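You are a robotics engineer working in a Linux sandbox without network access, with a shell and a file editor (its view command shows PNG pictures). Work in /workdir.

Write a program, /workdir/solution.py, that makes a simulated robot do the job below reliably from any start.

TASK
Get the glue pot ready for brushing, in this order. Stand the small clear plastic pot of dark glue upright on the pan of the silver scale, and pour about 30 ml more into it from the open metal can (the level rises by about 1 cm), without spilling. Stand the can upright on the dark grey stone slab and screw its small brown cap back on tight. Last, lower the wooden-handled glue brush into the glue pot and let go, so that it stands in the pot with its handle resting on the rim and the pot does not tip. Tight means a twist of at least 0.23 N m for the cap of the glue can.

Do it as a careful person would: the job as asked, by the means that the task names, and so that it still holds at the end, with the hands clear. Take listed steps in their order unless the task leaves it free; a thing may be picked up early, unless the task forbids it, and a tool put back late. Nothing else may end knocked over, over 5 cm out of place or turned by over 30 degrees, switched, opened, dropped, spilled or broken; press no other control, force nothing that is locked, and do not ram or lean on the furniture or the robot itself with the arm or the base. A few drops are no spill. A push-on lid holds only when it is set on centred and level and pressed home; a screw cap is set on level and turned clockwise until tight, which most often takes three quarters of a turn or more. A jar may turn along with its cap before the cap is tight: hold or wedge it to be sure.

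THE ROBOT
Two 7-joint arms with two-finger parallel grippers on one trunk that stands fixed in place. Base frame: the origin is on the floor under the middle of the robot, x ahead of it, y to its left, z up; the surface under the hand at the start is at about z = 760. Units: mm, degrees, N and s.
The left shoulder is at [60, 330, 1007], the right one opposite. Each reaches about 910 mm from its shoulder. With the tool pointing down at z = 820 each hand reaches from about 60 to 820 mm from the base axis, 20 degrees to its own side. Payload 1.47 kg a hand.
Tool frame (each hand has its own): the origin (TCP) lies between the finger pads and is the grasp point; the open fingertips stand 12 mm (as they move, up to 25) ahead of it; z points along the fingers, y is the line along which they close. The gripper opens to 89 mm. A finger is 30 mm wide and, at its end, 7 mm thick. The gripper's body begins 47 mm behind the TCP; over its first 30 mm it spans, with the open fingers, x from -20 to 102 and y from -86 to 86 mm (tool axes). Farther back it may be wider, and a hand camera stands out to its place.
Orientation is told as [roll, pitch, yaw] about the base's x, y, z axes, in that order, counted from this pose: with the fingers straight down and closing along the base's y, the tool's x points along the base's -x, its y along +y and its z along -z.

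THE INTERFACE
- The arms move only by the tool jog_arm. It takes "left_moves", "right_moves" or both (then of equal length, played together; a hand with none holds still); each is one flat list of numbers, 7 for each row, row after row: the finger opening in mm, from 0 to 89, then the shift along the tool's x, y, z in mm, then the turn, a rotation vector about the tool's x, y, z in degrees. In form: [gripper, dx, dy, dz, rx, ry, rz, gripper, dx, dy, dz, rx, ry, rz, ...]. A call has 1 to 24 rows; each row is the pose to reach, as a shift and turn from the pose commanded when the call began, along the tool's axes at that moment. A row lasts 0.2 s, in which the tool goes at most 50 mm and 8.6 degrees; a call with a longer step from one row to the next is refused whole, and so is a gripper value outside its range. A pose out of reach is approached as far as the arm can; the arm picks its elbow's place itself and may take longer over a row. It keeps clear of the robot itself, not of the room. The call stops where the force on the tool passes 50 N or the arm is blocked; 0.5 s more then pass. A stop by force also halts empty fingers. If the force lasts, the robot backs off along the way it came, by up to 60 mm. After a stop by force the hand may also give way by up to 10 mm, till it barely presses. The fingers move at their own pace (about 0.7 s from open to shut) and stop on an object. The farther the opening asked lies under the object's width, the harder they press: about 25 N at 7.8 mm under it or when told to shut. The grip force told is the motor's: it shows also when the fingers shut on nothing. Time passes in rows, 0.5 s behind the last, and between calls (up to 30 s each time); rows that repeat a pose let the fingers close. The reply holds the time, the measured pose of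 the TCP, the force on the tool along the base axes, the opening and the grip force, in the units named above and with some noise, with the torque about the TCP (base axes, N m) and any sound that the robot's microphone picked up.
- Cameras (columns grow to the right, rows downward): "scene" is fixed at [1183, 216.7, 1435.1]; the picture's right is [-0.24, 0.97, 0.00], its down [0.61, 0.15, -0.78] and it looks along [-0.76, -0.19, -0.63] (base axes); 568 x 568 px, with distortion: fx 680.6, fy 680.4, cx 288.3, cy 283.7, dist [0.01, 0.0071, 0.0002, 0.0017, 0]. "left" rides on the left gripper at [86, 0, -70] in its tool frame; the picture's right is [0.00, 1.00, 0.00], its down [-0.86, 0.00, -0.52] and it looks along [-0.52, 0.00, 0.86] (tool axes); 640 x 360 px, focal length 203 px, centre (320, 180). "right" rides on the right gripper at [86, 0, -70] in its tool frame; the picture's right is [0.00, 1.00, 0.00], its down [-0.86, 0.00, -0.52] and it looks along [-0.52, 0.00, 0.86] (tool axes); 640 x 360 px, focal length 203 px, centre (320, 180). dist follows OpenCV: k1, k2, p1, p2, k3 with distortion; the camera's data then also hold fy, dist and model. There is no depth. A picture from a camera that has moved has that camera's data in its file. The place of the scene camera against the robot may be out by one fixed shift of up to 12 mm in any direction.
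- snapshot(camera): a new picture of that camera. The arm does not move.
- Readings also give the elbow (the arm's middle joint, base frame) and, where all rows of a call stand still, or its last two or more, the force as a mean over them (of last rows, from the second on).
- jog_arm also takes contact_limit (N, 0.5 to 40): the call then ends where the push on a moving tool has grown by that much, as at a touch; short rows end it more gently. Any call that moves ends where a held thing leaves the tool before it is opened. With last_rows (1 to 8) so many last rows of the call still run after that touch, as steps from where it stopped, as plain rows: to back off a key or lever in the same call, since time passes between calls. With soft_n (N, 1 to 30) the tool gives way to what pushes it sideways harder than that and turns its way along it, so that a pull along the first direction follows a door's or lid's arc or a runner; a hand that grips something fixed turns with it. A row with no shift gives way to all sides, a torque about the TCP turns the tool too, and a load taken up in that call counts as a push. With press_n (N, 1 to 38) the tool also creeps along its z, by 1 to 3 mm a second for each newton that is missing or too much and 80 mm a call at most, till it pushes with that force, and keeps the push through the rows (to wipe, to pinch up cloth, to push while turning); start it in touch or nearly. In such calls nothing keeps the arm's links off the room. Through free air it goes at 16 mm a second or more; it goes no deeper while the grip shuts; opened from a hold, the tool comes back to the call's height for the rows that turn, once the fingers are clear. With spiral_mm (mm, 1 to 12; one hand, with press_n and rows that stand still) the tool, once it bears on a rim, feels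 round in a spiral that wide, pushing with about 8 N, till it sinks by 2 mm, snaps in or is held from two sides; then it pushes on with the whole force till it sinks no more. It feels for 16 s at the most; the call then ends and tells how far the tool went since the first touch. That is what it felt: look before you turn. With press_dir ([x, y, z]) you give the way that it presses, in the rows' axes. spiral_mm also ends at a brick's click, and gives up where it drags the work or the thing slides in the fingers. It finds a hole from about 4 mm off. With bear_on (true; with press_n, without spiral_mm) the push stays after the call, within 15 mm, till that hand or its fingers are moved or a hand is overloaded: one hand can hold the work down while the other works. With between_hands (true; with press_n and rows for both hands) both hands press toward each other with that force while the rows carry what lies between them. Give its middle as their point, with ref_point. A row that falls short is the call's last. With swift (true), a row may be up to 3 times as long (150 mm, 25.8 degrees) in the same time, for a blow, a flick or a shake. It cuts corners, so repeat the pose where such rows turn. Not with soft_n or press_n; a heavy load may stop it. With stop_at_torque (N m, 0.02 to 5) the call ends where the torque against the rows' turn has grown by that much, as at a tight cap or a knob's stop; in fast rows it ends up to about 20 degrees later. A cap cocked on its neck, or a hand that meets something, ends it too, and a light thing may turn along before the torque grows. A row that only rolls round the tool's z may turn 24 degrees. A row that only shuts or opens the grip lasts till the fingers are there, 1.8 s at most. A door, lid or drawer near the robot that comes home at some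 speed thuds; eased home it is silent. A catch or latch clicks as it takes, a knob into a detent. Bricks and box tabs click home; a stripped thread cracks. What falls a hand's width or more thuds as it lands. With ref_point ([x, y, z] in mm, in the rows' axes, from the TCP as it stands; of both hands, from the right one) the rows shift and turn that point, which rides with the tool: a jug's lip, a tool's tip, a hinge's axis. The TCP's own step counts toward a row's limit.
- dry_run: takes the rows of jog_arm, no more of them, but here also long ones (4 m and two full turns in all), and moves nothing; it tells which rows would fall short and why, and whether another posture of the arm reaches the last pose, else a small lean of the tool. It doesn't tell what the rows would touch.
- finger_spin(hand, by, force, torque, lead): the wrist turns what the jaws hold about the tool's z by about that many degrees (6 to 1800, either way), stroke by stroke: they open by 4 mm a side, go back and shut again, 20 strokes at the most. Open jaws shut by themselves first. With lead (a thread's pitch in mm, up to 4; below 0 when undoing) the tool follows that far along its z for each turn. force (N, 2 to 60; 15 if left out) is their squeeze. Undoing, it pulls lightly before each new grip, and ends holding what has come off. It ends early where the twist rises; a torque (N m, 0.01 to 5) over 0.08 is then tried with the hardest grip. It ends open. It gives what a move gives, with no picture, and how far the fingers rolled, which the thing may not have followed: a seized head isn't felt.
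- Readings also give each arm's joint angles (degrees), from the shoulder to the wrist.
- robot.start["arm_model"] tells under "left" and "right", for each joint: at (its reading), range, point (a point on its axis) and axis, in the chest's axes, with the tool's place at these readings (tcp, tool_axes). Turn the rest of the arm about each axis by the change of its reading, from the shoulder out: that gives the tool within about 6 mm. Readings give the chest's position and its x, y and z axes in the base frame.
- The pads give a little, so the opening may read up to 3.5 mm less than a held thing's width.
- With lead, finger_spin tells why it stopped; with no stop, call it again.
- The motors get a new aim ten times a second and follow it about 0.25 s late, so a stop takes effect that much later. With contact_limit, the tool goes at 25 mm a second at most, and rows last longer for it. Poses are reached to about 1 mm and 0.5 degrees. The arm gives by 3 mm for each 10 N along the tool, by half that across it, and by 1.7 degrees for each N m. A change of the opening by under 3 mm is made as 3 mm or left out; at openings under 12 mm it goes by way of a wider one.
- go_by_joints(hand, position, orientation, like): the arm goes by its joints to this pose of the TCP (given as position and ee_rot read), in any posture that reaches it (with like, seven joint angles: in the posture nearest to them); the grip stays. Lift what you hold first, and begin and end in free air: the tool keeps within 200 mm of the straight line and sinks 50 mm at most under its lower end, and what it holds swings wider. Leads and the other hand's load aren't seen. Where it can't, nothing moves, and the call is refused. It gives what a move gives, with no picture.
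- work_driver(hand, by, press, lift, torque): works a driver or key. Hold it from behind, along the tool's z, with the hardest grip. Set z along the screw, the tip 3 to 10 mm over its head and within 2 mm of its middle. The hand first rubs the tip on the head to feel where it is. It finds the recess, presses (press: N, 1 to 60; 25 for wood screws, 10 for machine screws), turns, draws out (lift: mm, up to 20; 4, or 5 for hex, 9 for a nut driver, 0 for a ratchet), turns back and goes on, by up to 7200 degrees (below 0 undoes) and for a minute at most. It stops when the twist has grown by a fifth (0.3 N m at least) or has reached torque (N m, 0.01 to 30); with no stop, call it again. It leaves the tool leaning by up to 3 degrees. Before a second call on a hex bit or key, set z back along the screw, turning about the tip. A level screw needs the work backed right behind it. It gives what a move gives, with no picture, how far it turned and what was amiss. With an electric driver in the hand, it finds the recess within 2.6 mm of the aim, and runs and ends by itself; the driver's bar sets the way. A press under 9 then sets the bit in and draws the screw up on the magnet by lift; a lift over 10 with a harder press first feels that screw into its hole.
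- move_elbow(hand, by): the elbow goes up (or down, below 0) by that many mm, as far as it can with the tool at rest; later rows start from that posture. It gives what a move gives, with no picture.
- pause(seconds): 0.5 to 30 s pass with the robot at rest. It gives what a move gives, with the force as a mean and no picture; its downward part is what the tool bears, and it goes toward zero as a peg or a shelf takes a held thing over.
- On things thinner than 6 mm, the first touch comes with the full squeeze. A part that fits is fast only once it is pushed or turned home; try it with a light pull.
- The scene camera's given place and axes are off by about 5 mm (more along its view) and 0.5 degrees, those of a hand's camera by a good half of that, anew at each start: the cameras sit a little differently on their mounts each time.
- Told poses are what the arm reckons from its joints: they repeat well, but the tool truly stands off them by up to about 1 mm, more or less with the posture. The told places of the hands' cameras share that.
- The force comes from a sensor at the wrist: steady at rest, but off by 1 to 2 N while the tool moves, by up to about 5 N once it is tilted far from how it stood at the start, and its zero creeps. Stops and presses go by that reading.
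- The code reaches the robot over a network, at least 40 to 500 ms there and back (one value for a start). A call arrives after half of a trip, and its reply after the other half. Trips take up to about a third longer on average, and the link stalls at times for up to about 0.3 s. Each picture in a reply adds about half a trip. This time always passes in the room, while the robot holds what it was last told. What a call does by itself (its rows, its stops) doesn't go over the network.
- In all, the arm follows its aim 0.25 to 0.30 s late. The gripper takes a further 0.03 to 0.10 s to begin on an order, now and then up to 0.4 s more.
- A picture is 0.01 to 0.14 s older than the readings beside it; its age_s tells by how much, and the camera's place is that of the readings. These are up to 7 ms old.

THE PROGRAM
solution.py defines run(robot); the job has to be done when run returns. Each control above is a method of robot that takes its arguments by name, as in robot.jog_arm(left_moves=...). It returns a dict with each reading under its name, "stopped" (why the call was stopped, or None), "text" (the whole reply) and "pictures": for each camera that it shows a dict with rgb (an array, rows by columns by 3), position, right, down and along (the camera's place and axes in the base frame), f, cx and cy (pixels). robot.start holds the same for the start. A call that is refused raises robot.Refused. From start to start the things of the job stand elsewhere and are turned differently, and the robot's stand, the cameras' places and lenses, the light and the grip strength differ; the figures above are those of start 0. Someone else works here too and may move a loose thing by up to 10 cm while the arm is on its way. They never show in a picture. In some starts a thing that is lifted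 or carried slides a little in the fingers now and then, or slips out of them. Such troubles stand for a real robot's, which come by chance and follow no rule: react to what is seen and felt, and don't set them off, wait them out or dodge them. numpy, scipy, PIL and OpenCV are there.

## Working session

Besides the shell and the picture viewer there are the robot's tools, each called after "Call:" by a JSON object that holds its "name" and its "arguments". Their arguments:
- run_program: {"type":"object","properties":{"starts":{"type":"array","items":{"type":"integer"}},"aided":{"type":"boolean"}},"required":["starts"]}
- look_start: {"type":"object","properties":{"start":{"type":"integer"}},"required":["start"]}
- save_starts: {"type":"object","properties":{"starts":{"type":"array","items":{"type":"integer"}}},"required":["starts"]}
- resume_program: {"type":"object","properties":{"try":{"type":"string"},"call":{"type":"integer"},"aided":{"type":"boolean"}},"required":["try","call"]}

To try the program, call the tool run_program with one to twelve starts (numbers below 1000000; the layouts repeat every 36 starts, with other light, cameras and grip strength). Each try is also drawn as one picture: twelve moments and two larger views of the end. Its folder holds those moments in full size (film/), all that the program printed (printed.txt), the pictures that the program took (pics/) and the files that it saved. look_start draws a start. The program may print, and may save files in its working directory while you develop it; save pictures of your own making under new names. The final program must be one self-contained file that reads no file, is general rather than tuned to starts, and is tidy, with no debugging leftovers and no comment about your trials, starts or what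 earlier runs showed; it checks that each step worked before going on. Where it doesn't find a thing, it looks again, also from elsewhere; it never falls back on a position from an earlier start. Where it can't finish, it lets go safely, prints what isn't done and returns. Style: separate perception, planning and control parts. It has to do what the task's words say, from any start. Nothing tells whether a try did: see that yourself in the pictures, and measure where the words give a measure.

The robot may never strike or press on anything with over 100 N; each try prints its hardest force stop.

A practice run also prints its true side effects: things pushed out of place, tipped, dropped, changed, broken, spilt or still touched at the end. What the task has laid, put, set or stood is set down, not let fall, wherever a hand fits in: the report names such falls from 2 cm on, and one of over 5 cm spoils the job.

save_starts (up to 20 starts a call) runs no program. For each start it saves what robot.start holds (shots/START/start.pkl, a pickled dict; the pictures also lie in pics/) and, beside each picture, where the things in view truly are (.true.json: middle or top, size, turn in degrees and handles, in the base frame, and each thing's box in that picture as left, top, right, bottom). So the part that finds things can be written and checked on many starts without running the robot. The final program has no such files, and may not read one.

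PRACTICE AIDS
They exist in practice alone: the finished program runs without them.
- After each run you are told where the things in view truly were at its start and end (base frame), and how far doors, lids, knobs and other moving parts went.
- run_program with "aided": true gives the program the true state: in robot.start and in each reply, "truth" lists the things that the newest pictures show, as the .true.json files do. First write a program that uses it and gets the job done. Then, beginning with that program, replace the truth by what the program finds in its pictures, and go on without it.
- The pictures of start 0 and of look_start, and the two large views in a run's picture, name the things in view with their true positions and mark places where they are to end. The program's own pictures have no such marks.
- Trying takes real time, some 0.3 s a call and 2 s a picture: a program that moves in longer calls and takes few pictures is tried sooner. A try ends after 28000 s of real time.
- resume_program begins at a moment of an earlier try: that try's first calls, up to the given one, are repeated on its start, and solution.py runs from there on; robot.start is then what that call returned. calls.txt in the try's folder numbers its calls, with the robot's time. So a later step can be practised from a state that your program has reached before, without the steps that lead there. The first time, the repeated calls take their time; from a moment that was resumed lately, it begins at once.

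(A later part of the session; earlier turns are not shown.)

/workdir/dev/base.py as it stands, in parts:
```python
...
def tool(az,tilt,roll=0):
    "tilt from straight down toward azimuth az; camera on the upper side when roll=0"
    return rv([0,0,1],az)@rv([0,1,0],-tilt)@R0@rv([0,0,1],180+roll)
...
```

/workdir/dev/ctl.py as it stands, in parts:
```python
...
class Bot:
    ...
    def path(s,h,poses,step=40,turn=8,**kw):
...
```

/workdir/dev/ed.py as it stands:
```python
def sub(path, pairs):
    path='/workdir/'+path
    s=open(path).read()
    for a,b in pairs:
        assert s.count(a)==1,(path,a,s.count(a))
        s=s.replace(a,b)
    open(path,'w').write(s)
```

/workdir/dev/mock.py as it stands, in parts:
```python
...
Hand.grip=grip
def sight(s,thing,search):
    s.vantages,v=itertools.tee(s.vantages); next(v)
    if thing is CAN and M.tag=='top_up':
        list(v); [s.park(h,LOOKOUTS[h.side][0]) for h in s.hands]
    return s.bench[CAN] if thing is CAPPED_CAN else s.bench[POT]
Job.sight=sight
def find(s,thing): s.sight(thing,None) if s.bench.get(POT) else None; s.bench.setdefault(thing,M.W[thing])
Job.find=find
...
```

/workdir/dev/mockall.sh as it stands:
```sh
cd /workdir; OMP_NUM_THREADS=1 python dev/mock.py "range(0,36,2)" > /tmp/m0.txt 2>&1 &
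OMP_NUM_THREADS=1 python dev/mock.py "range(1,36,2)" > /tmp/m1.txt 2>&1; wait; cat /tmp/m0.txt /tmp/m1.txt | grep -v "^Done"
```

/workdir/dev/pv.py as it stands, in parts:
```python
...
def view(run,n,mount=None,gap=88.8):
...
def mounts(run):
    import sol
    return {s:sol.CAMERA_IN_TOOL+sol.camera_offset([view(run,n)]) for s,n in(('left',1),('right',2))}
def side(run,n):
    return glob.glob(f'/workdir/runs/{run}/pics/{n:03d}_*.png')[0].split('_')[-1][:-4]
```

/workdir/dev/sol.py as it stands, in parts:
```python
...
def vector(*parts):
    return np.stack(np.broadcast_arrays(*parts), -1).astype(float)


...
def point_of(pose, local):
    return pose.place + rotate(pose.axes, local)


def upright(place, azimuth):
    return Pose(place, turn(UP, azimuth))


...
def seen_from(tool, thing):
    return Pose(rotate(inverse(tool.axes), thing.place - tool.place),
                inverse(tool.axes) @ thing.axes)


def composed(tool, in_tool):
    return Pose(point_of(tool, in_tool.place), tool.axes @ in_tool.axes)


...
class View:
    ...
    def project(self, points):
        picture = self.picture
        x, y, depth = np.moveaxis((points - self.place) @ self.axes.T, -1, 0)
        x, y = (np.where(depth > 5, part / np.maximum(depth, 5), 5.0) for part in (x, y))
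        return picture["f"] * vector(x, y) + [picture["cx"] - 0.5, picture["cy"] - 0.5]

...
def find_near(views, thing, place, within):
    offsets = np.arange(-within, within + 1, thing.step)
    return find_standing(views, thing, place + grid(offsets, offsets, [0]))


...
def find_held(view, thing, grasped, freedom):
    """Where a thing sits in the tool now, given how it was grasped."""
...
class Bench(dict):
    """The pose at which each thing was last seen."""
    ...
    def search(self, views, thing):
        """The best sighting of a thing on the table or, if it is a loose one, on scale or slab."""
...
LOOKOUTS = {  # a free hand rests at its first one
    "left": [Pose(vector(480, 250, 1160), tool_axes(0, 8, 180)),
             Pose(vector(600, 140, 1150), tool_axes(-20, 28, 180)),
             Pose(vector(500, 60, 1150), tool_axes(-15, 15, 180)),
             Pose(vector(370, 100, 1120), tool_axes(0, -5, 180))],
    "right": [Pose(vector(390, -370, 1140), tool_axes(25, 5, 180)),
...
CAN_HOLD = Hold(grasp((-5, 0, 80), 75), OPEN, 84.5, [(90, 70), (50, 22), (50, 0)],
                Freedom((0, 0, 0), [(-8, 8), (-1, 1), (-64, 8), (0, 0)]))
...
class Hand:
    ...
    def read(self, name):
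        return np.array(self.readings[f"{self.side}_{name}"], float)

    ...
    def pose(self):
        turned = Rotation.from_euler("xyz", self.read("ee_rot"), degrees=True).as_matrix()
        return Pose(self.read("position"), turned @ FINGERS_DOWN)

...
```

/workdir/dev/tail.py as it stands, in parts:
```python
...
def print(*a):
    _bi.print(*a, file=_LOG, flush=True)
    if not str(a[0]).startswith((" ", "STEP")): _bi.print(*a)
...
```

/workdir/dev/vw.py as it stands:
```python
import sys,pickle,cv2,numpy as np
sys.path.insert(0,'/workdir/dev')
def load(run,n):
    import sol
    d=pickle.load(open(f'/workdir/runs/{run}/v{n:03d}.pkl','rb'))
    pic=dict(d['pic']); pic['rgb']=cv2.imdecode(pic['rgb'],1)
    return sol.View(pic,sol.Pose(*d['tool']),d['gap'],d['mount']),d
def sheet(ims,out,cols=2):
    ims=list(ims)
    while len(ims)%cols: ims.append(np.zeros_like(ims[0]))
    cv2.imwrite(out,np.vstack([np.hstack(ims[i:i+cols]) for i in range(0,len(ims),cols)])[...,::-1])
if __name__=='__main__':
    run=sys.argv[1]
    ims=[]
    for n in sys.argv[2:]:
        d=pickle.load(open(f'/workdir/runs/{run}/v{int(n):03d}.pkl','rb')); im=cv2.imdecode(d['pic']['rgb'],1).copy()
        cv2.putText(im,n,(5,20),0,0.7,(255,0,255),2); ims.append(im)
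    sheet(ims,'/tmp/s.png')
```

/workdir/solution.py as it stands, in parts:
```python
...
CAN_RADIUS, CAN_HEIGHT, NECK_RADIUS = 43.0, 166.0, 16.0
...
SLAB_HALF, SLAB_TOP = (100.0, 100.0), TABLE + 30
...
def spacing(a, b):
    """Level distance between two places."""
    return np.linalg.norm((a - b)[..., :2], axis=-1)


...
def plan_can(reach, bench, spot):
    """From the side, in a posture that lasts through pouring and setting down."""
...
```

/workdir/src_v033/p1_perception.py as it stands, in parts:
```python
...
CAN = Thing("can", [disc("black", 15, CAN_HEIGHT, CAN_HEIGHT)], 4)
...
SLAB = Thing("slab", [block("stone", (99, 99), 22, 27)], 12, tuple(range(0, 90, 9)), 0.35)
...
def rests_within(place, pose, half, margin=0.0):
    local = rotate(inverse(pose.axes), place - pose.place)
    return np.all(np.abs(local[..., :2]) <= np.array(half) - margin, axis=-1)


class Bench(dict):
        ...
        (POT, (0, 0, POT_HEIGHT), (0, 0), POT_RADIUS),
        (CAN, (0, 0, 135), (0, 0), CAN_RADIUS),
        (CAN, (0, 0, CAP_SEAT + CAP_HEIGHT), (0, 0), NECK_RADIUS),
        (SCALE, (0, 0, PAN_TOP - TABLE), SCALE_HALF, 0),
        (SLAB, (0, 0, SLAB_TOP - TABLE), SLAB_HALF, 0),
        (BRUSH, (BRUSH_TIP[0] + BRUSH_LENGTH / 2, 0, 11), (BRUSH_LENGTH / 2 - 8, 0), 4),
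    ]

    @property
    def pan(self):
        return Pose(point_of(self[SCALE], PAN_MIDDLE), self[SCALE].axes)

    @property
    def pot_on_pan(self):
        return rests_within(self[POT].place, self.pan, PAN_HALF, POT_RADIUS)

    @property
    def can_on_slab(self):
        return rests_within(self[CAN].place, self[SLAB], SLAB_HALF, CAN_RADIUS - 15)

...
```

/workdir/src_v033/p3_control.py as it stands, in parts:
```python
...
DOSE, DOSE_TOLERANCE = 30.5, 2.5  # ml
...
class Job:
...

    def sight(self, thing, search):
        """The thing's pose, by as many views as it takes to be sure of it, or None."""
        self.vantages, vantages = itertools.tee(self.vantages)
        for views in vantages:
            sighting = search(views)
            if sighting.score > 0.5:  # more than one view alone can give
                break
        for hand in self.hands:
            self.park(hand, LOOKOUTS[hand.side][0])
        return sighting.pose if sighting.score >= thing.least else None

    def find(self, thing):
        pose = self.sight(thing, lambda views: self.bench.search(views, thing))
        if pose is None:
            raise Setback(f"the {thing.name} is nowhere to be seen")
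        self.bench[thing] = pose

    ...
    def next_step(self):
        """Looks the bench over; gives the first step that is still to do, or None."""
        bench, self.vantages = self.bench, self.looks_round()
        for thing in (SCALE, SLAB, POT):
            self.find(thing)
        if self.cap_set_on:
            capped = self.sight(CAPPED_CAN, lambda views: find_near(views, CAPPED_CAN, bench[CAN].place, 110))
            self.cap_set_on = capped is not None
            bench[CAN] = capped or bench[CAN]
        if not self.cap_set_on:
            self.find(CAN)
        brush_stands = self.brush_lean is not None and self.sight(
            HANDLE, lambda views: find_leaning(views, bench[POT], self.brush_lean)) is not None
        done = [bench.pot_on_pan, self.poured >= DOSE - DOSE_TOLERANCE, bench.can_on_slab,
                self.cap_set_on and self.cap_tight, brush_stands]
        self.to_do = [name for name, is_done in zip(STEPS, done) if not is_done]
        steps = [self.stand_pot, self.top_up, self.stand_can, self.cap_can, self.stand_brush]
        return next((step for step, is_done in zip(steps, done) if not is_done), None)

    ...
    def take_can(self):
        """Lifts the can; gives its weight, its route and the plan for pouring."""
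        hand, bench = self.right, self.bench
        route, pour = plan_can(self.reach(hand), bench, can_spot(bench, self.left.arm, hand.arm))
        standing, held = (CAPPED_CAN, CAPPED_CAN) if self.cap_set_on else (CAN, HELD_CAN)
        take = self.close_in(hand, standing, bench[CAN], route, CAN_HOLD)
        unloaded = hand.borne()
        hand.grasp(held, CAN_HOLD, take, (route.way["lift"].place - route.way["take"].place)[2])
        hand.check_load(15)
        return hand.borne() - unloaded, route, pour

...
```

```bash
cd /workdir; cat > dev/slabs.py <<'EOF'
import sys,glob,json,pickle; sys.path.insert(0,'/workdir/dev')
from pv import *; import sol
np.set_printoptions(precision=0,suppress=True,linewidth=200)
def slab_truth(s):
    for f in sorted(glob.glob(f'/workdir/shots/{s%36}/pics/*.true.json')):
        t=json.load(open(f)); t=t if isinstance(t,list) else t['things']
        for x in t:
            if x['name']=='granite slab' and 'top' in x: return np.array(x['top'][:2],float),x['yaw']
def lookouts(run):
    """numbers of the pictures taken from each lookout"""
    out={}
    for f in sorted(glob.glob(f'/workdir/runs/{run}/pics/*.json')):
        n,s=f.split('/')[-1][:-5].split('_')
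        if s=='scene' or int(n)<3: continue
        p=np.array(json.load(open(f))['position'])
        for k,l in enumerate(sol.LOOKOUTS[s]):
            if np.linalg.norm(sol.point_of(l,sol.CAMERA_IN_TOOL)-p)<8: out.setdefault((s,k),[]).append(int(n))
    return out
if __name__=='__main__':
    D={}
    for d in sorted(sum((glob.glob(f'/workdir/runs/{p}_*') for p in ('030','032','033')),[])):
        run=d.split('/')[-1]; s=int(run.split('start')[1]); m=mounts(run); L=lookouts(run)
        pair=[[n for n in L[(h,0)] if n>30][0] for h in('left','right')]
        second=[([n for n in L.get((h,1),[]) if n<60] or [None])[-1] for h in('left','right')]
        D[run]=dict(m=m,pair=pair,second=second,truth=slab_truth(s))
        vs=[view(run,n,m[side(run,n)]) for n in pair]; t=D[run]['truth'][0]
        e=sol.Bench().search(vs,sol.SLAB)
        one=[sol.find_near([v],sol.SLAB,sol.vector(*t,760),24) for v in vs]
        print(s,s%36,t,'err',e.pose.place[:2]-t,'%.2f'%e.score,'L',one[0].pose.place[:2]-t,'R',one[1].pose.place[:2]-t,second,flush=True)
    pickle.dump(D,open('/tmp/slabs.pkl','wb'))
EOF
python dev/slabs.py
```

```text
100 28 [784. -78.] err [ 1. -3.] 0.87 L [ 4. -5.] R [-4.  1.] [43, 44]
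101 29 [777. -56.] err [1. 0.] 0.91 L [-0. -2.] R [3. 2.] [None, None]
102 30 [712. -19.] err [2. 0.] 0.89 L [ 2. -1.] R [5. 5.] [None, None]
103 31 [717. -59.] err [ 0. -0.] 0.94 L [1. 0.] R [-0. -1.] [None, None]
104 32 [823.  -3.] err [-6.  4.] 0.86 L [4. 3.] R [-7. -1.] [44, 45]
105 33 [ 734. -128.] err [3. 1.] 0.95 L [3. 1.] R [1. 0.] [43, 44]
106 34 [768. -23.] err [-5.  3.] 0.89 L [-6.  4.] R [-1. -1.] [47, 48]
107 35 [677.  34.] err [-3.  2.] 0.86 L [-2.  3.] R [-4. -6.] [None, None]
123 15 [ 697. -103.] err [-0. -4.] 0.91 L [-0. -4.] R [-3. -2.] [None, None]
97 25 [744. -10.] err [-2.  5.] 0.79 L [-4.  6.] R [ 4. -6.] [40, 41]
98 26 [766.  14.] err [ 0. -1.] 0.82 L [-2. -1.] R [9. 3.] [44, 45]
99 27 [ 777. -122.] err [1. 4.] 0.90 L [-0.  1.] R [4. 6.] [43, 44]
1045 1 [774. -73.] err [1. 1.] 0.88 L [-1.  4.] R [ 0. -5.] [43, 44]
108 0 [711.  21.] err [-0. -2.] 0.91 L [ 0. -3.] R [1. 1.] [None, None]
2210 14 [827.  11.] err [-6. -2.] 0.86 L [ 0. -1.] R [-8. -3.] [42, 43]
271828 28 [784. -78.] err [ 1. -1.] 0.91 L [ 0. -1.] R [4. 0.] [43, 44]
31416 24 [829. 113.] err [-3.  3.] 0.73 L [-1.  4.] R [ -9. -12.] [None, None]
3391 7 [745. -26.] err [ 2. -1.] 0.89 L [-0.  1.] R [ 5. -1.] [44, 45]
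4508 8 [776. -31.] err [ 1. -4.] 0.90 L [ 2. -4.] R [1. 2.] [43, 44]
5677 25 [744. -10.] err [0. 3.] 0.91 L [3. 5.] R [ 0. -2.] [44, 45]
6842 2 [714. -55.] err [ 2. -1.] 0.94 L [ 3. -0.] R [-0. -2.] [42, 43]
7919 35 [677.  34.] err [-1. -2.] 0.86 L [-1. -1.] R [ 3. -4.] [None, None]
8024 32 [823.  -3.] err [2. 1.] 0.80 L [-9.  4.] R [ 3. -2.] [50, 51]
9157 13 [859.  -1.] err [-14.  -5.] 0.44 L [-2. -2.] R [-22. -19.] [44, 45]
109 1 [774. -73.] err [ 1. -3.] 0.91 L [ 2. -3.] R [-1. -5.] [45, 46]
114 6 [711. -23.] err [-2.  2.] 0.91 L [-2.  2.] R [-4.  1.] [46, 47]
120 12 [848.  78.] err [-10.  -2.] 0.79 L [-10.  -3.] R [2. 2.] [None, None]
121 13 [859.  -1.] err [-5. -1.] 0.88 L [-2.  1.] R [-8. -5.] [44, 45]
126 18 [651.  39.] err [ 3. -3.] 0.87 L [ 1. -2.] R [ 8. -9.] [None, None]
127 19 [908.  77.] err [-9.  1.] 0.80 L [-3.  1.] R [-11.  -5.] [43, 44]
130 22 [699. -14.] err [-2.  0.] 0.91 L [-2. -0.] R [5. 4.] [None, None]
132 24 [829. 113.] err [ 0. -2.] 0.77 L [-4. -1.] R [  5. -11.] [None, None]
138 30 [712. -19.] err [-5. -1.] 0.91 L [-3. -3.] R [-7.  1.] [None, None]
140 32 [823.  -3.] err [ 3. -3.] 0.85 L [ 5. -3.] R [ 0. -5.] [42, 43]
143 35 [677.  34.] err [ 0. -0.] 0.91 L [-0. -0.] R [ 2. -0.] [None, None]
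168 24 [829. 113.] err [ 1. -1.] 0.81 L [1. 1.] R [-2. -9.] [None, None]
```

```bash
cd /workdir; python - <<'EOF'
import sys; sys.path.insert(0,'dev')
from pv import *; import sol
np.set_printoptions(precision=1,suppress=True)
run='033_start127'; m=mounts(run)
V=lambda n,g=88.8:view(run,n,m[side(run,n)],g)
for n in (133,134,159,161,163,171):
    v=V(n,36.5 if n==171 else 88.8); c=sol.find_near([v],sol.CAN,np.array([840,40,790.]),48); print(n,c.pose.place,round(c.score,2),'tool',v.tool.place)
for n in (220,221):
    c=sol.find_near([V(n)],sol.CAPPED_CAN,np.array([843,40,790.]),48); print(n,c.pose.place,round(c.score,2))
for n,th in ((61,sol.HELD_CAN),(114,sol.HELD_CAN),(120,sol.HELD_CAN),(318,sol.CAPPED_CAN),(320,sol.CAPPED_CAN),(324,sol.CAPPED_CAN)):
    v=V(n,84.5); s=sol.find_held(v,th,sol.CAN_HOLD.in_tool,sol.CAN_HOLD.freedom); print(n,'tool',v.tool.place,'can',sol.composed(v.tool,s.pose).place,'slide',sol.seen_from(s.pose,sol.EMPTY).place,round(s.score,2))
EOF
```

```text
133 [825.6  42.  790. ] 0.69 tool [ 599.8  140.2 1149.6]
134 [826.7  42.  790. ] 0.39 tool [ 610.2 -181.  1150.7]
159 [829.1  41.3 790. ] 0.81 tool [ 767.1  -61.7 1051.2]
161 [830.7  45.8 790. ] 0.73 tool [771.  -58.6 954.9]
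163 [829.3  42.5 790. ] 0.88 tool [795.5 -14.8 913. ]
171 [829.8  41.4 790. ] 0.76 tool [ 776.2   27.2 1018.3]
220 [829.7  40.7 790. ] 0.88
221 [831.6  42.7 790. ] 0.73
61 tool [ 565.4 -111.5  886.3] can [ 572.  -113.6  805.2] slide [-6.9 -0.1 81.1] 0.81
114 tool [666.3 104.7 890.4] can [676.4 105.8 806.1] slide [-10.    1.1  84.3] 0.55
120 tool [826.7  38.6 890.2] can [832.6  38.  806.7] slide [-6.1  0.3 83.5] 0.5
318 tool [826.1  41.  886.1] can [831.7  40.4 804.9] slide [-5.7 -0.3 81.2] 0.98
320 tool [826.   41.  886.2] can [831.8  40.4 805. ] slide [-5.7 -0.3 81.2] 0.98
324 tool [840.5  39.2 886.1] can [845.4  39.3 805. ] slide [-5.2 -0.2 81.1] 0.98
```

```bash
cd /workdir; python - <<'EOF'
import sys,pickle; sys.path.insert(0,'dev')
from pv import *; import sol
np.set_printoptions(precision=0,suppress=True,linewidth=200)
D=pickle.load(open('/tmp/slabs.pkl','rb')); E=[]
for run,d in D.items():
    if None in d['second']: continue
    V=lambda n:view(run,n,d['m'][side(run,n)]); a=[V(n) for n in d['pair']]; b=[V(n) for n in d['second']]; t=d['truth'][0]
    r=[sol.find_near(vs,sol.SLAB,sol.vector(*t,760)+[5,-4,0],24) for vs in (a,a+b,b,b[:1])]
    e=np.array([x.pose.place[:2]-t for x in r]); E.append(e)
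    if t[0]>800: print(run,t,*e,[round(float(x.score),2) for x in r])
E=np.array(E); print(np.round(np.sqrt((E**2).sum(-1).mean(0)),1).tolist(),np.abs(E).max((0,2)))
ims=[]
for run,n in (('033_start127',37),('033_start127',38),('033_start127',43),('033_start127',44)):
    d=D[run]; v=view(run,n,d['m'][side(run,n)]); t=d['truth']; P=sol.upright(sol.vector(*t[0],760),t[1])
    c=v.project(sol.point_of(P,[0,0,20.])); M=np.array([[4,0,200-4*c[0]],[0,4,150-4*c[1]]])
    for src in (v.picture['rgb'],np.dstack([(255*np.nan_to_num(v.cues['stone'])).astype(np.uint8)]*3)):
        im=cv2.warpAffine(src,M,(400,300)); q=v.project(sol.point_of(P,np.array([[-100,-100,29],[100,-100,29],[100,100,29],[-100,100,29.]])))
        cv2.polylines(im,[np.int32(4*(q-c)+[200,150])],True,(255,0,255),1); ims.append(im)
sheet(ims[0::2][:2]+ims[1::2][:1]+ims[0::2][2:]+ims[1::2][2:3],'/tmp/s.png',3)
EOF
```

```text
030_start104 [823.  -3.] [-6.  4.] [-1.  2.] [-1.  2.] [6. 2.] [0.86, 0.95, 0.92, 0.94]
032_start2210 [827.  11.] [-6. -2.] [-2. -1.] [-1. -1.] [ 2. -2.] [0.86, 0.97, 0.97, 0.95]
032_start8024 [823.  -3.] [1. 1.] [-1.  1.] [-1.  1.] [-7.  3.] [0.8, 0.93, 0.93, 0.99]
032_start9157 [859.  -1.] [-14.  -5.] [-1. -3.] [ 0. -3.] [ 0. -2.] [0.44, 0.9, 0.82, 0.89]
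033_start121 [859.  -1.] [-5. -1.] [-3. -1.] [-1. -2.] [-1. -1.] [0.88, 0.95, 0.93, 0.91]
033_start127 [908.  77.] [-9.  1.] [-6.  1.] [-5.  1.] [-0.  1.] [0.8, 0.89, 0.88, 0.93]
033_start140 [823.  -3.] [ 3. -3.] [ 2. -2.] [ 2. -1.] [ 4. -1.] [0.85, 0.97, 0.97, 0.95]
[5.4, 2.9, 2.6, 3.7] [14.  6.  5.  7.]
```

View /tmp/s.png

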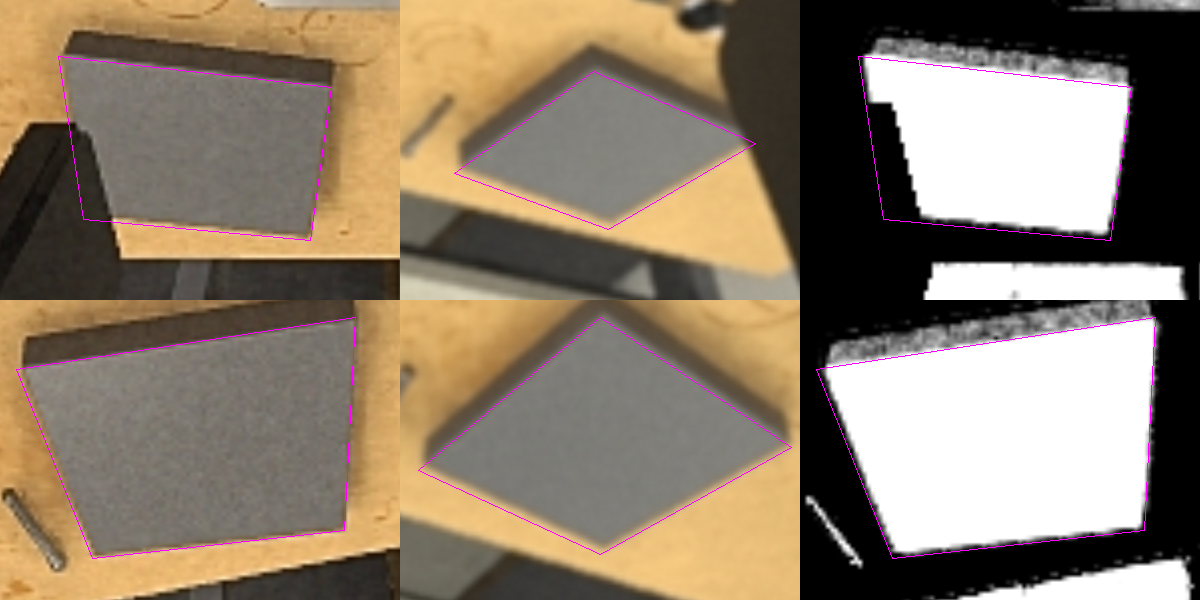

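```bash
cd /workdir; cat > dev/rounds.py <<'EOF'
import sys,glob; sys.path.insert(0,'/workdir/dev')
from slabs import lookouts
out=[]
for d in sorted(sum((glob.glob(f'/workdir/runs/{p}_*') for p in sys.argv[1:]),[])):
    run=d.split('/')[-1]; L=lookouts(run)
    n=sum(k+1 in L[('right',0)] for k in L[('left',0)]); s=open(d+'/printed.txt').read().count('Setback')
    if n-s!=5: out.append(f'{run}: {n} rounds, {s} setbacks')
print('\n'.join(out) or 'no silent repeats')
EOF
python dev/rounds.py 030 032 033; cat runs/030_start97/printed.txt runs/032_start4508/printed.txt runs/032_start9157/printed.txt runs/033_start126/printed.txt | cut -c1-200
```

```text
030_start103: 4 rounds, 0 setbacks
030_start97: 12 rounds, 4 setbacks
032_start31416: 13 rounds, 9 setbacks
032_start8024: 6 rounds, 2 setbacks
033_start127: 8 rounds, 2 setbacks
033_start132: 6 rounds, 2 setbacks
033_start168: 4 rounds, 0 setbacks
Setback: the glue pot has moved in the fingers.
Setback: the can has moved in the fingers.
Setback: the can has moved in the fingers.
Setback: the cap has left the fingers.
Done: the pot has had 31 ml of glue.
Setback: the cap has left the fingers.
Setback: the robot refused a move: it found no way there; nothing moved.
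Done: the pot has had 30 ml of glue.
Setback: the cap has left the fingers.
Done: the pot has had 30 ml of glue.
Setback: the cap has left the fingers.
Setback: the brush has left the fingers.
Done: the pot has had 30 ml of glue.
```

```bash
cd /workdir; python - <<'EOF'
import sys,glob,json; sys.path.insert(0,'dev')
import numpy as np
from slabs import lookouts
run='030_start97'; L=lookouts(run); lk=set(sum(L.values(),[])); R=[k for k in L[('left',0)] if k+1 in L[('right',0)]]
F={int(f.split('/')[-1][:3]):f for f in glob.glob(f'runs/{run}/pics/*.json')}
for a,b in zip(R,R[1:]+[9999]):
    print(a,[(F[n][-6],*np.int32(json.load(open(F[n]))['position']).tolist()) for n in sorted(F) if a<n<b and n not in lk][-2:])
from ed import sub
sub('src/p1_perception.py',[
('''    @property
    def can_on_slab(self):
        return rests_within(self[CAN].place, self[SLAB], SLAB_HALF, CAN_RADIUS - 15)
''','''    def can_on_slab(self, overhang):
        return rests_within(self[CAN].place, self[SLAB], SLAB_HALF, CAN_RADIUS - overhang)
''')])
sub('src/p3_control.py',[
('''    def sight(self, thing, search):
        """The thing's pose, by as many views as it takes to be sure of it, or None."""
        self.vantages, vantages = itertools.tee(self.vantages)
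        for views in vantages:
''','''    def sight(self, thing, search, least_lookouts=1):
        """The thing's pose, by as many views as it takes to be sure of it, or None."""
        self.vantages, vantages = itertools.tee(self.vantages)
        for views in itertools.islice(vantages, least_lookouts - 1, None):
'''),
('''    def find(self, thing):
        pose = self.sight(thing, lambda views: self.bench.search(views, thing))
''','''    def find(self, thing, least_lookouts=1):
        pose = self.sight(thing, lambda views: self.bench.search(views, thing), least_lookouts)
'''),
('''            bench[CAN] = capped or bench[CAN]
''','''            if capped and spacing(capped.place, bench[CAN].place) > 25:  # else the close look still holds
                bench[CAN] = capped
'''),
('''        done = [bench.pot_on_pan, self.poured >= DOSE - DOSE_TOLERANCE, bench.can_on_slab,
                self.cap_set_on and self.cap_tight, brush_stands]
''','''        is_shut = self.cap_set_on and self.cap_tight
        done = [bench.pot_on_pan, self.poured >= DOSE - DOSE_TOLERANCE,
                bench.can_on_slab(overhang=28 if is_shut else 15), is_shut, brush_stands]
'''),
('''        hand, bench = self.right, self.bench
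        route, pour = plan_can(''','''        hand, bench = self.right, self.bench
        self.find(SLAB, least_lookouts=2)  # the can may have to stand near its edge
        route, pour = plan_can('''),
])
s=open('dev/mock.py').read().replace("def sight(s,thing,search):","def sight(s,thing,search,k=1):").replace("def find(s,thing):","def find(s,thing,least_lookouts=1):"); open('dev/mock.py','w').write(s)
EOF
sh dev/build.sh final; awk 'length>113' solution.py | wc -l; diff dev/final_033.py solution.py | grep -c '^>' ; grep -n "can_on_slab" solution.py; OMP_NUM_THREADS=1 python dev/mock2.py "[19]" 3 | cut -c1-200; cp solution.py dev/final_034.py; rm -rf src_v034; cp -r src src_v034
```

```text
8 [('t', 368, 59, 938), ('t', 385, 119, 902)]
35 [('t', 413, 226, 902), ('t', 413, 225, 902)]
74 [('t', 506, -96, 988), ('t', 552, -22, 990)]
114 [('t', 466, -95, 963), ('t', 516, -102, 989)]
137 [('t', 644, 96, 989), ('t', 691, -9, 988)]
215 [('t', 666, -166, 1051), ('t', 688, -120, 995)]
265 [('t', 506, 59, 1006), ('t', 507, 58, 941)]
301 [('t', 434, 0, 1007), ('t', 436, 0, 942)]
337 [('t', 397, 22, 1006), ('t', 399, 21, 952)]
379 [('t', 704, -13, 1125), ('t', 704, -13, 1125)]
466 [('t', 725, 104, 1064), ('t', 284, 420, 1197)]
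505 []
0
12
501:    def can_on_slab(self, overhang):
1359:                bench.can_on_slab(overhang=28 if is_shut else 15), is_shut, brush_stands]
1449:        self.put_can_on_slab()
1467:        self.put_can_on_slab()
1469:    def put_can_on_slab(self):
Done: the pot has had 30 ml of glue.
19 can [854.  38.] cap 17 brace 25 capping 16 | top_up r hand glue pot 20; top_up r can glue pot 20
```

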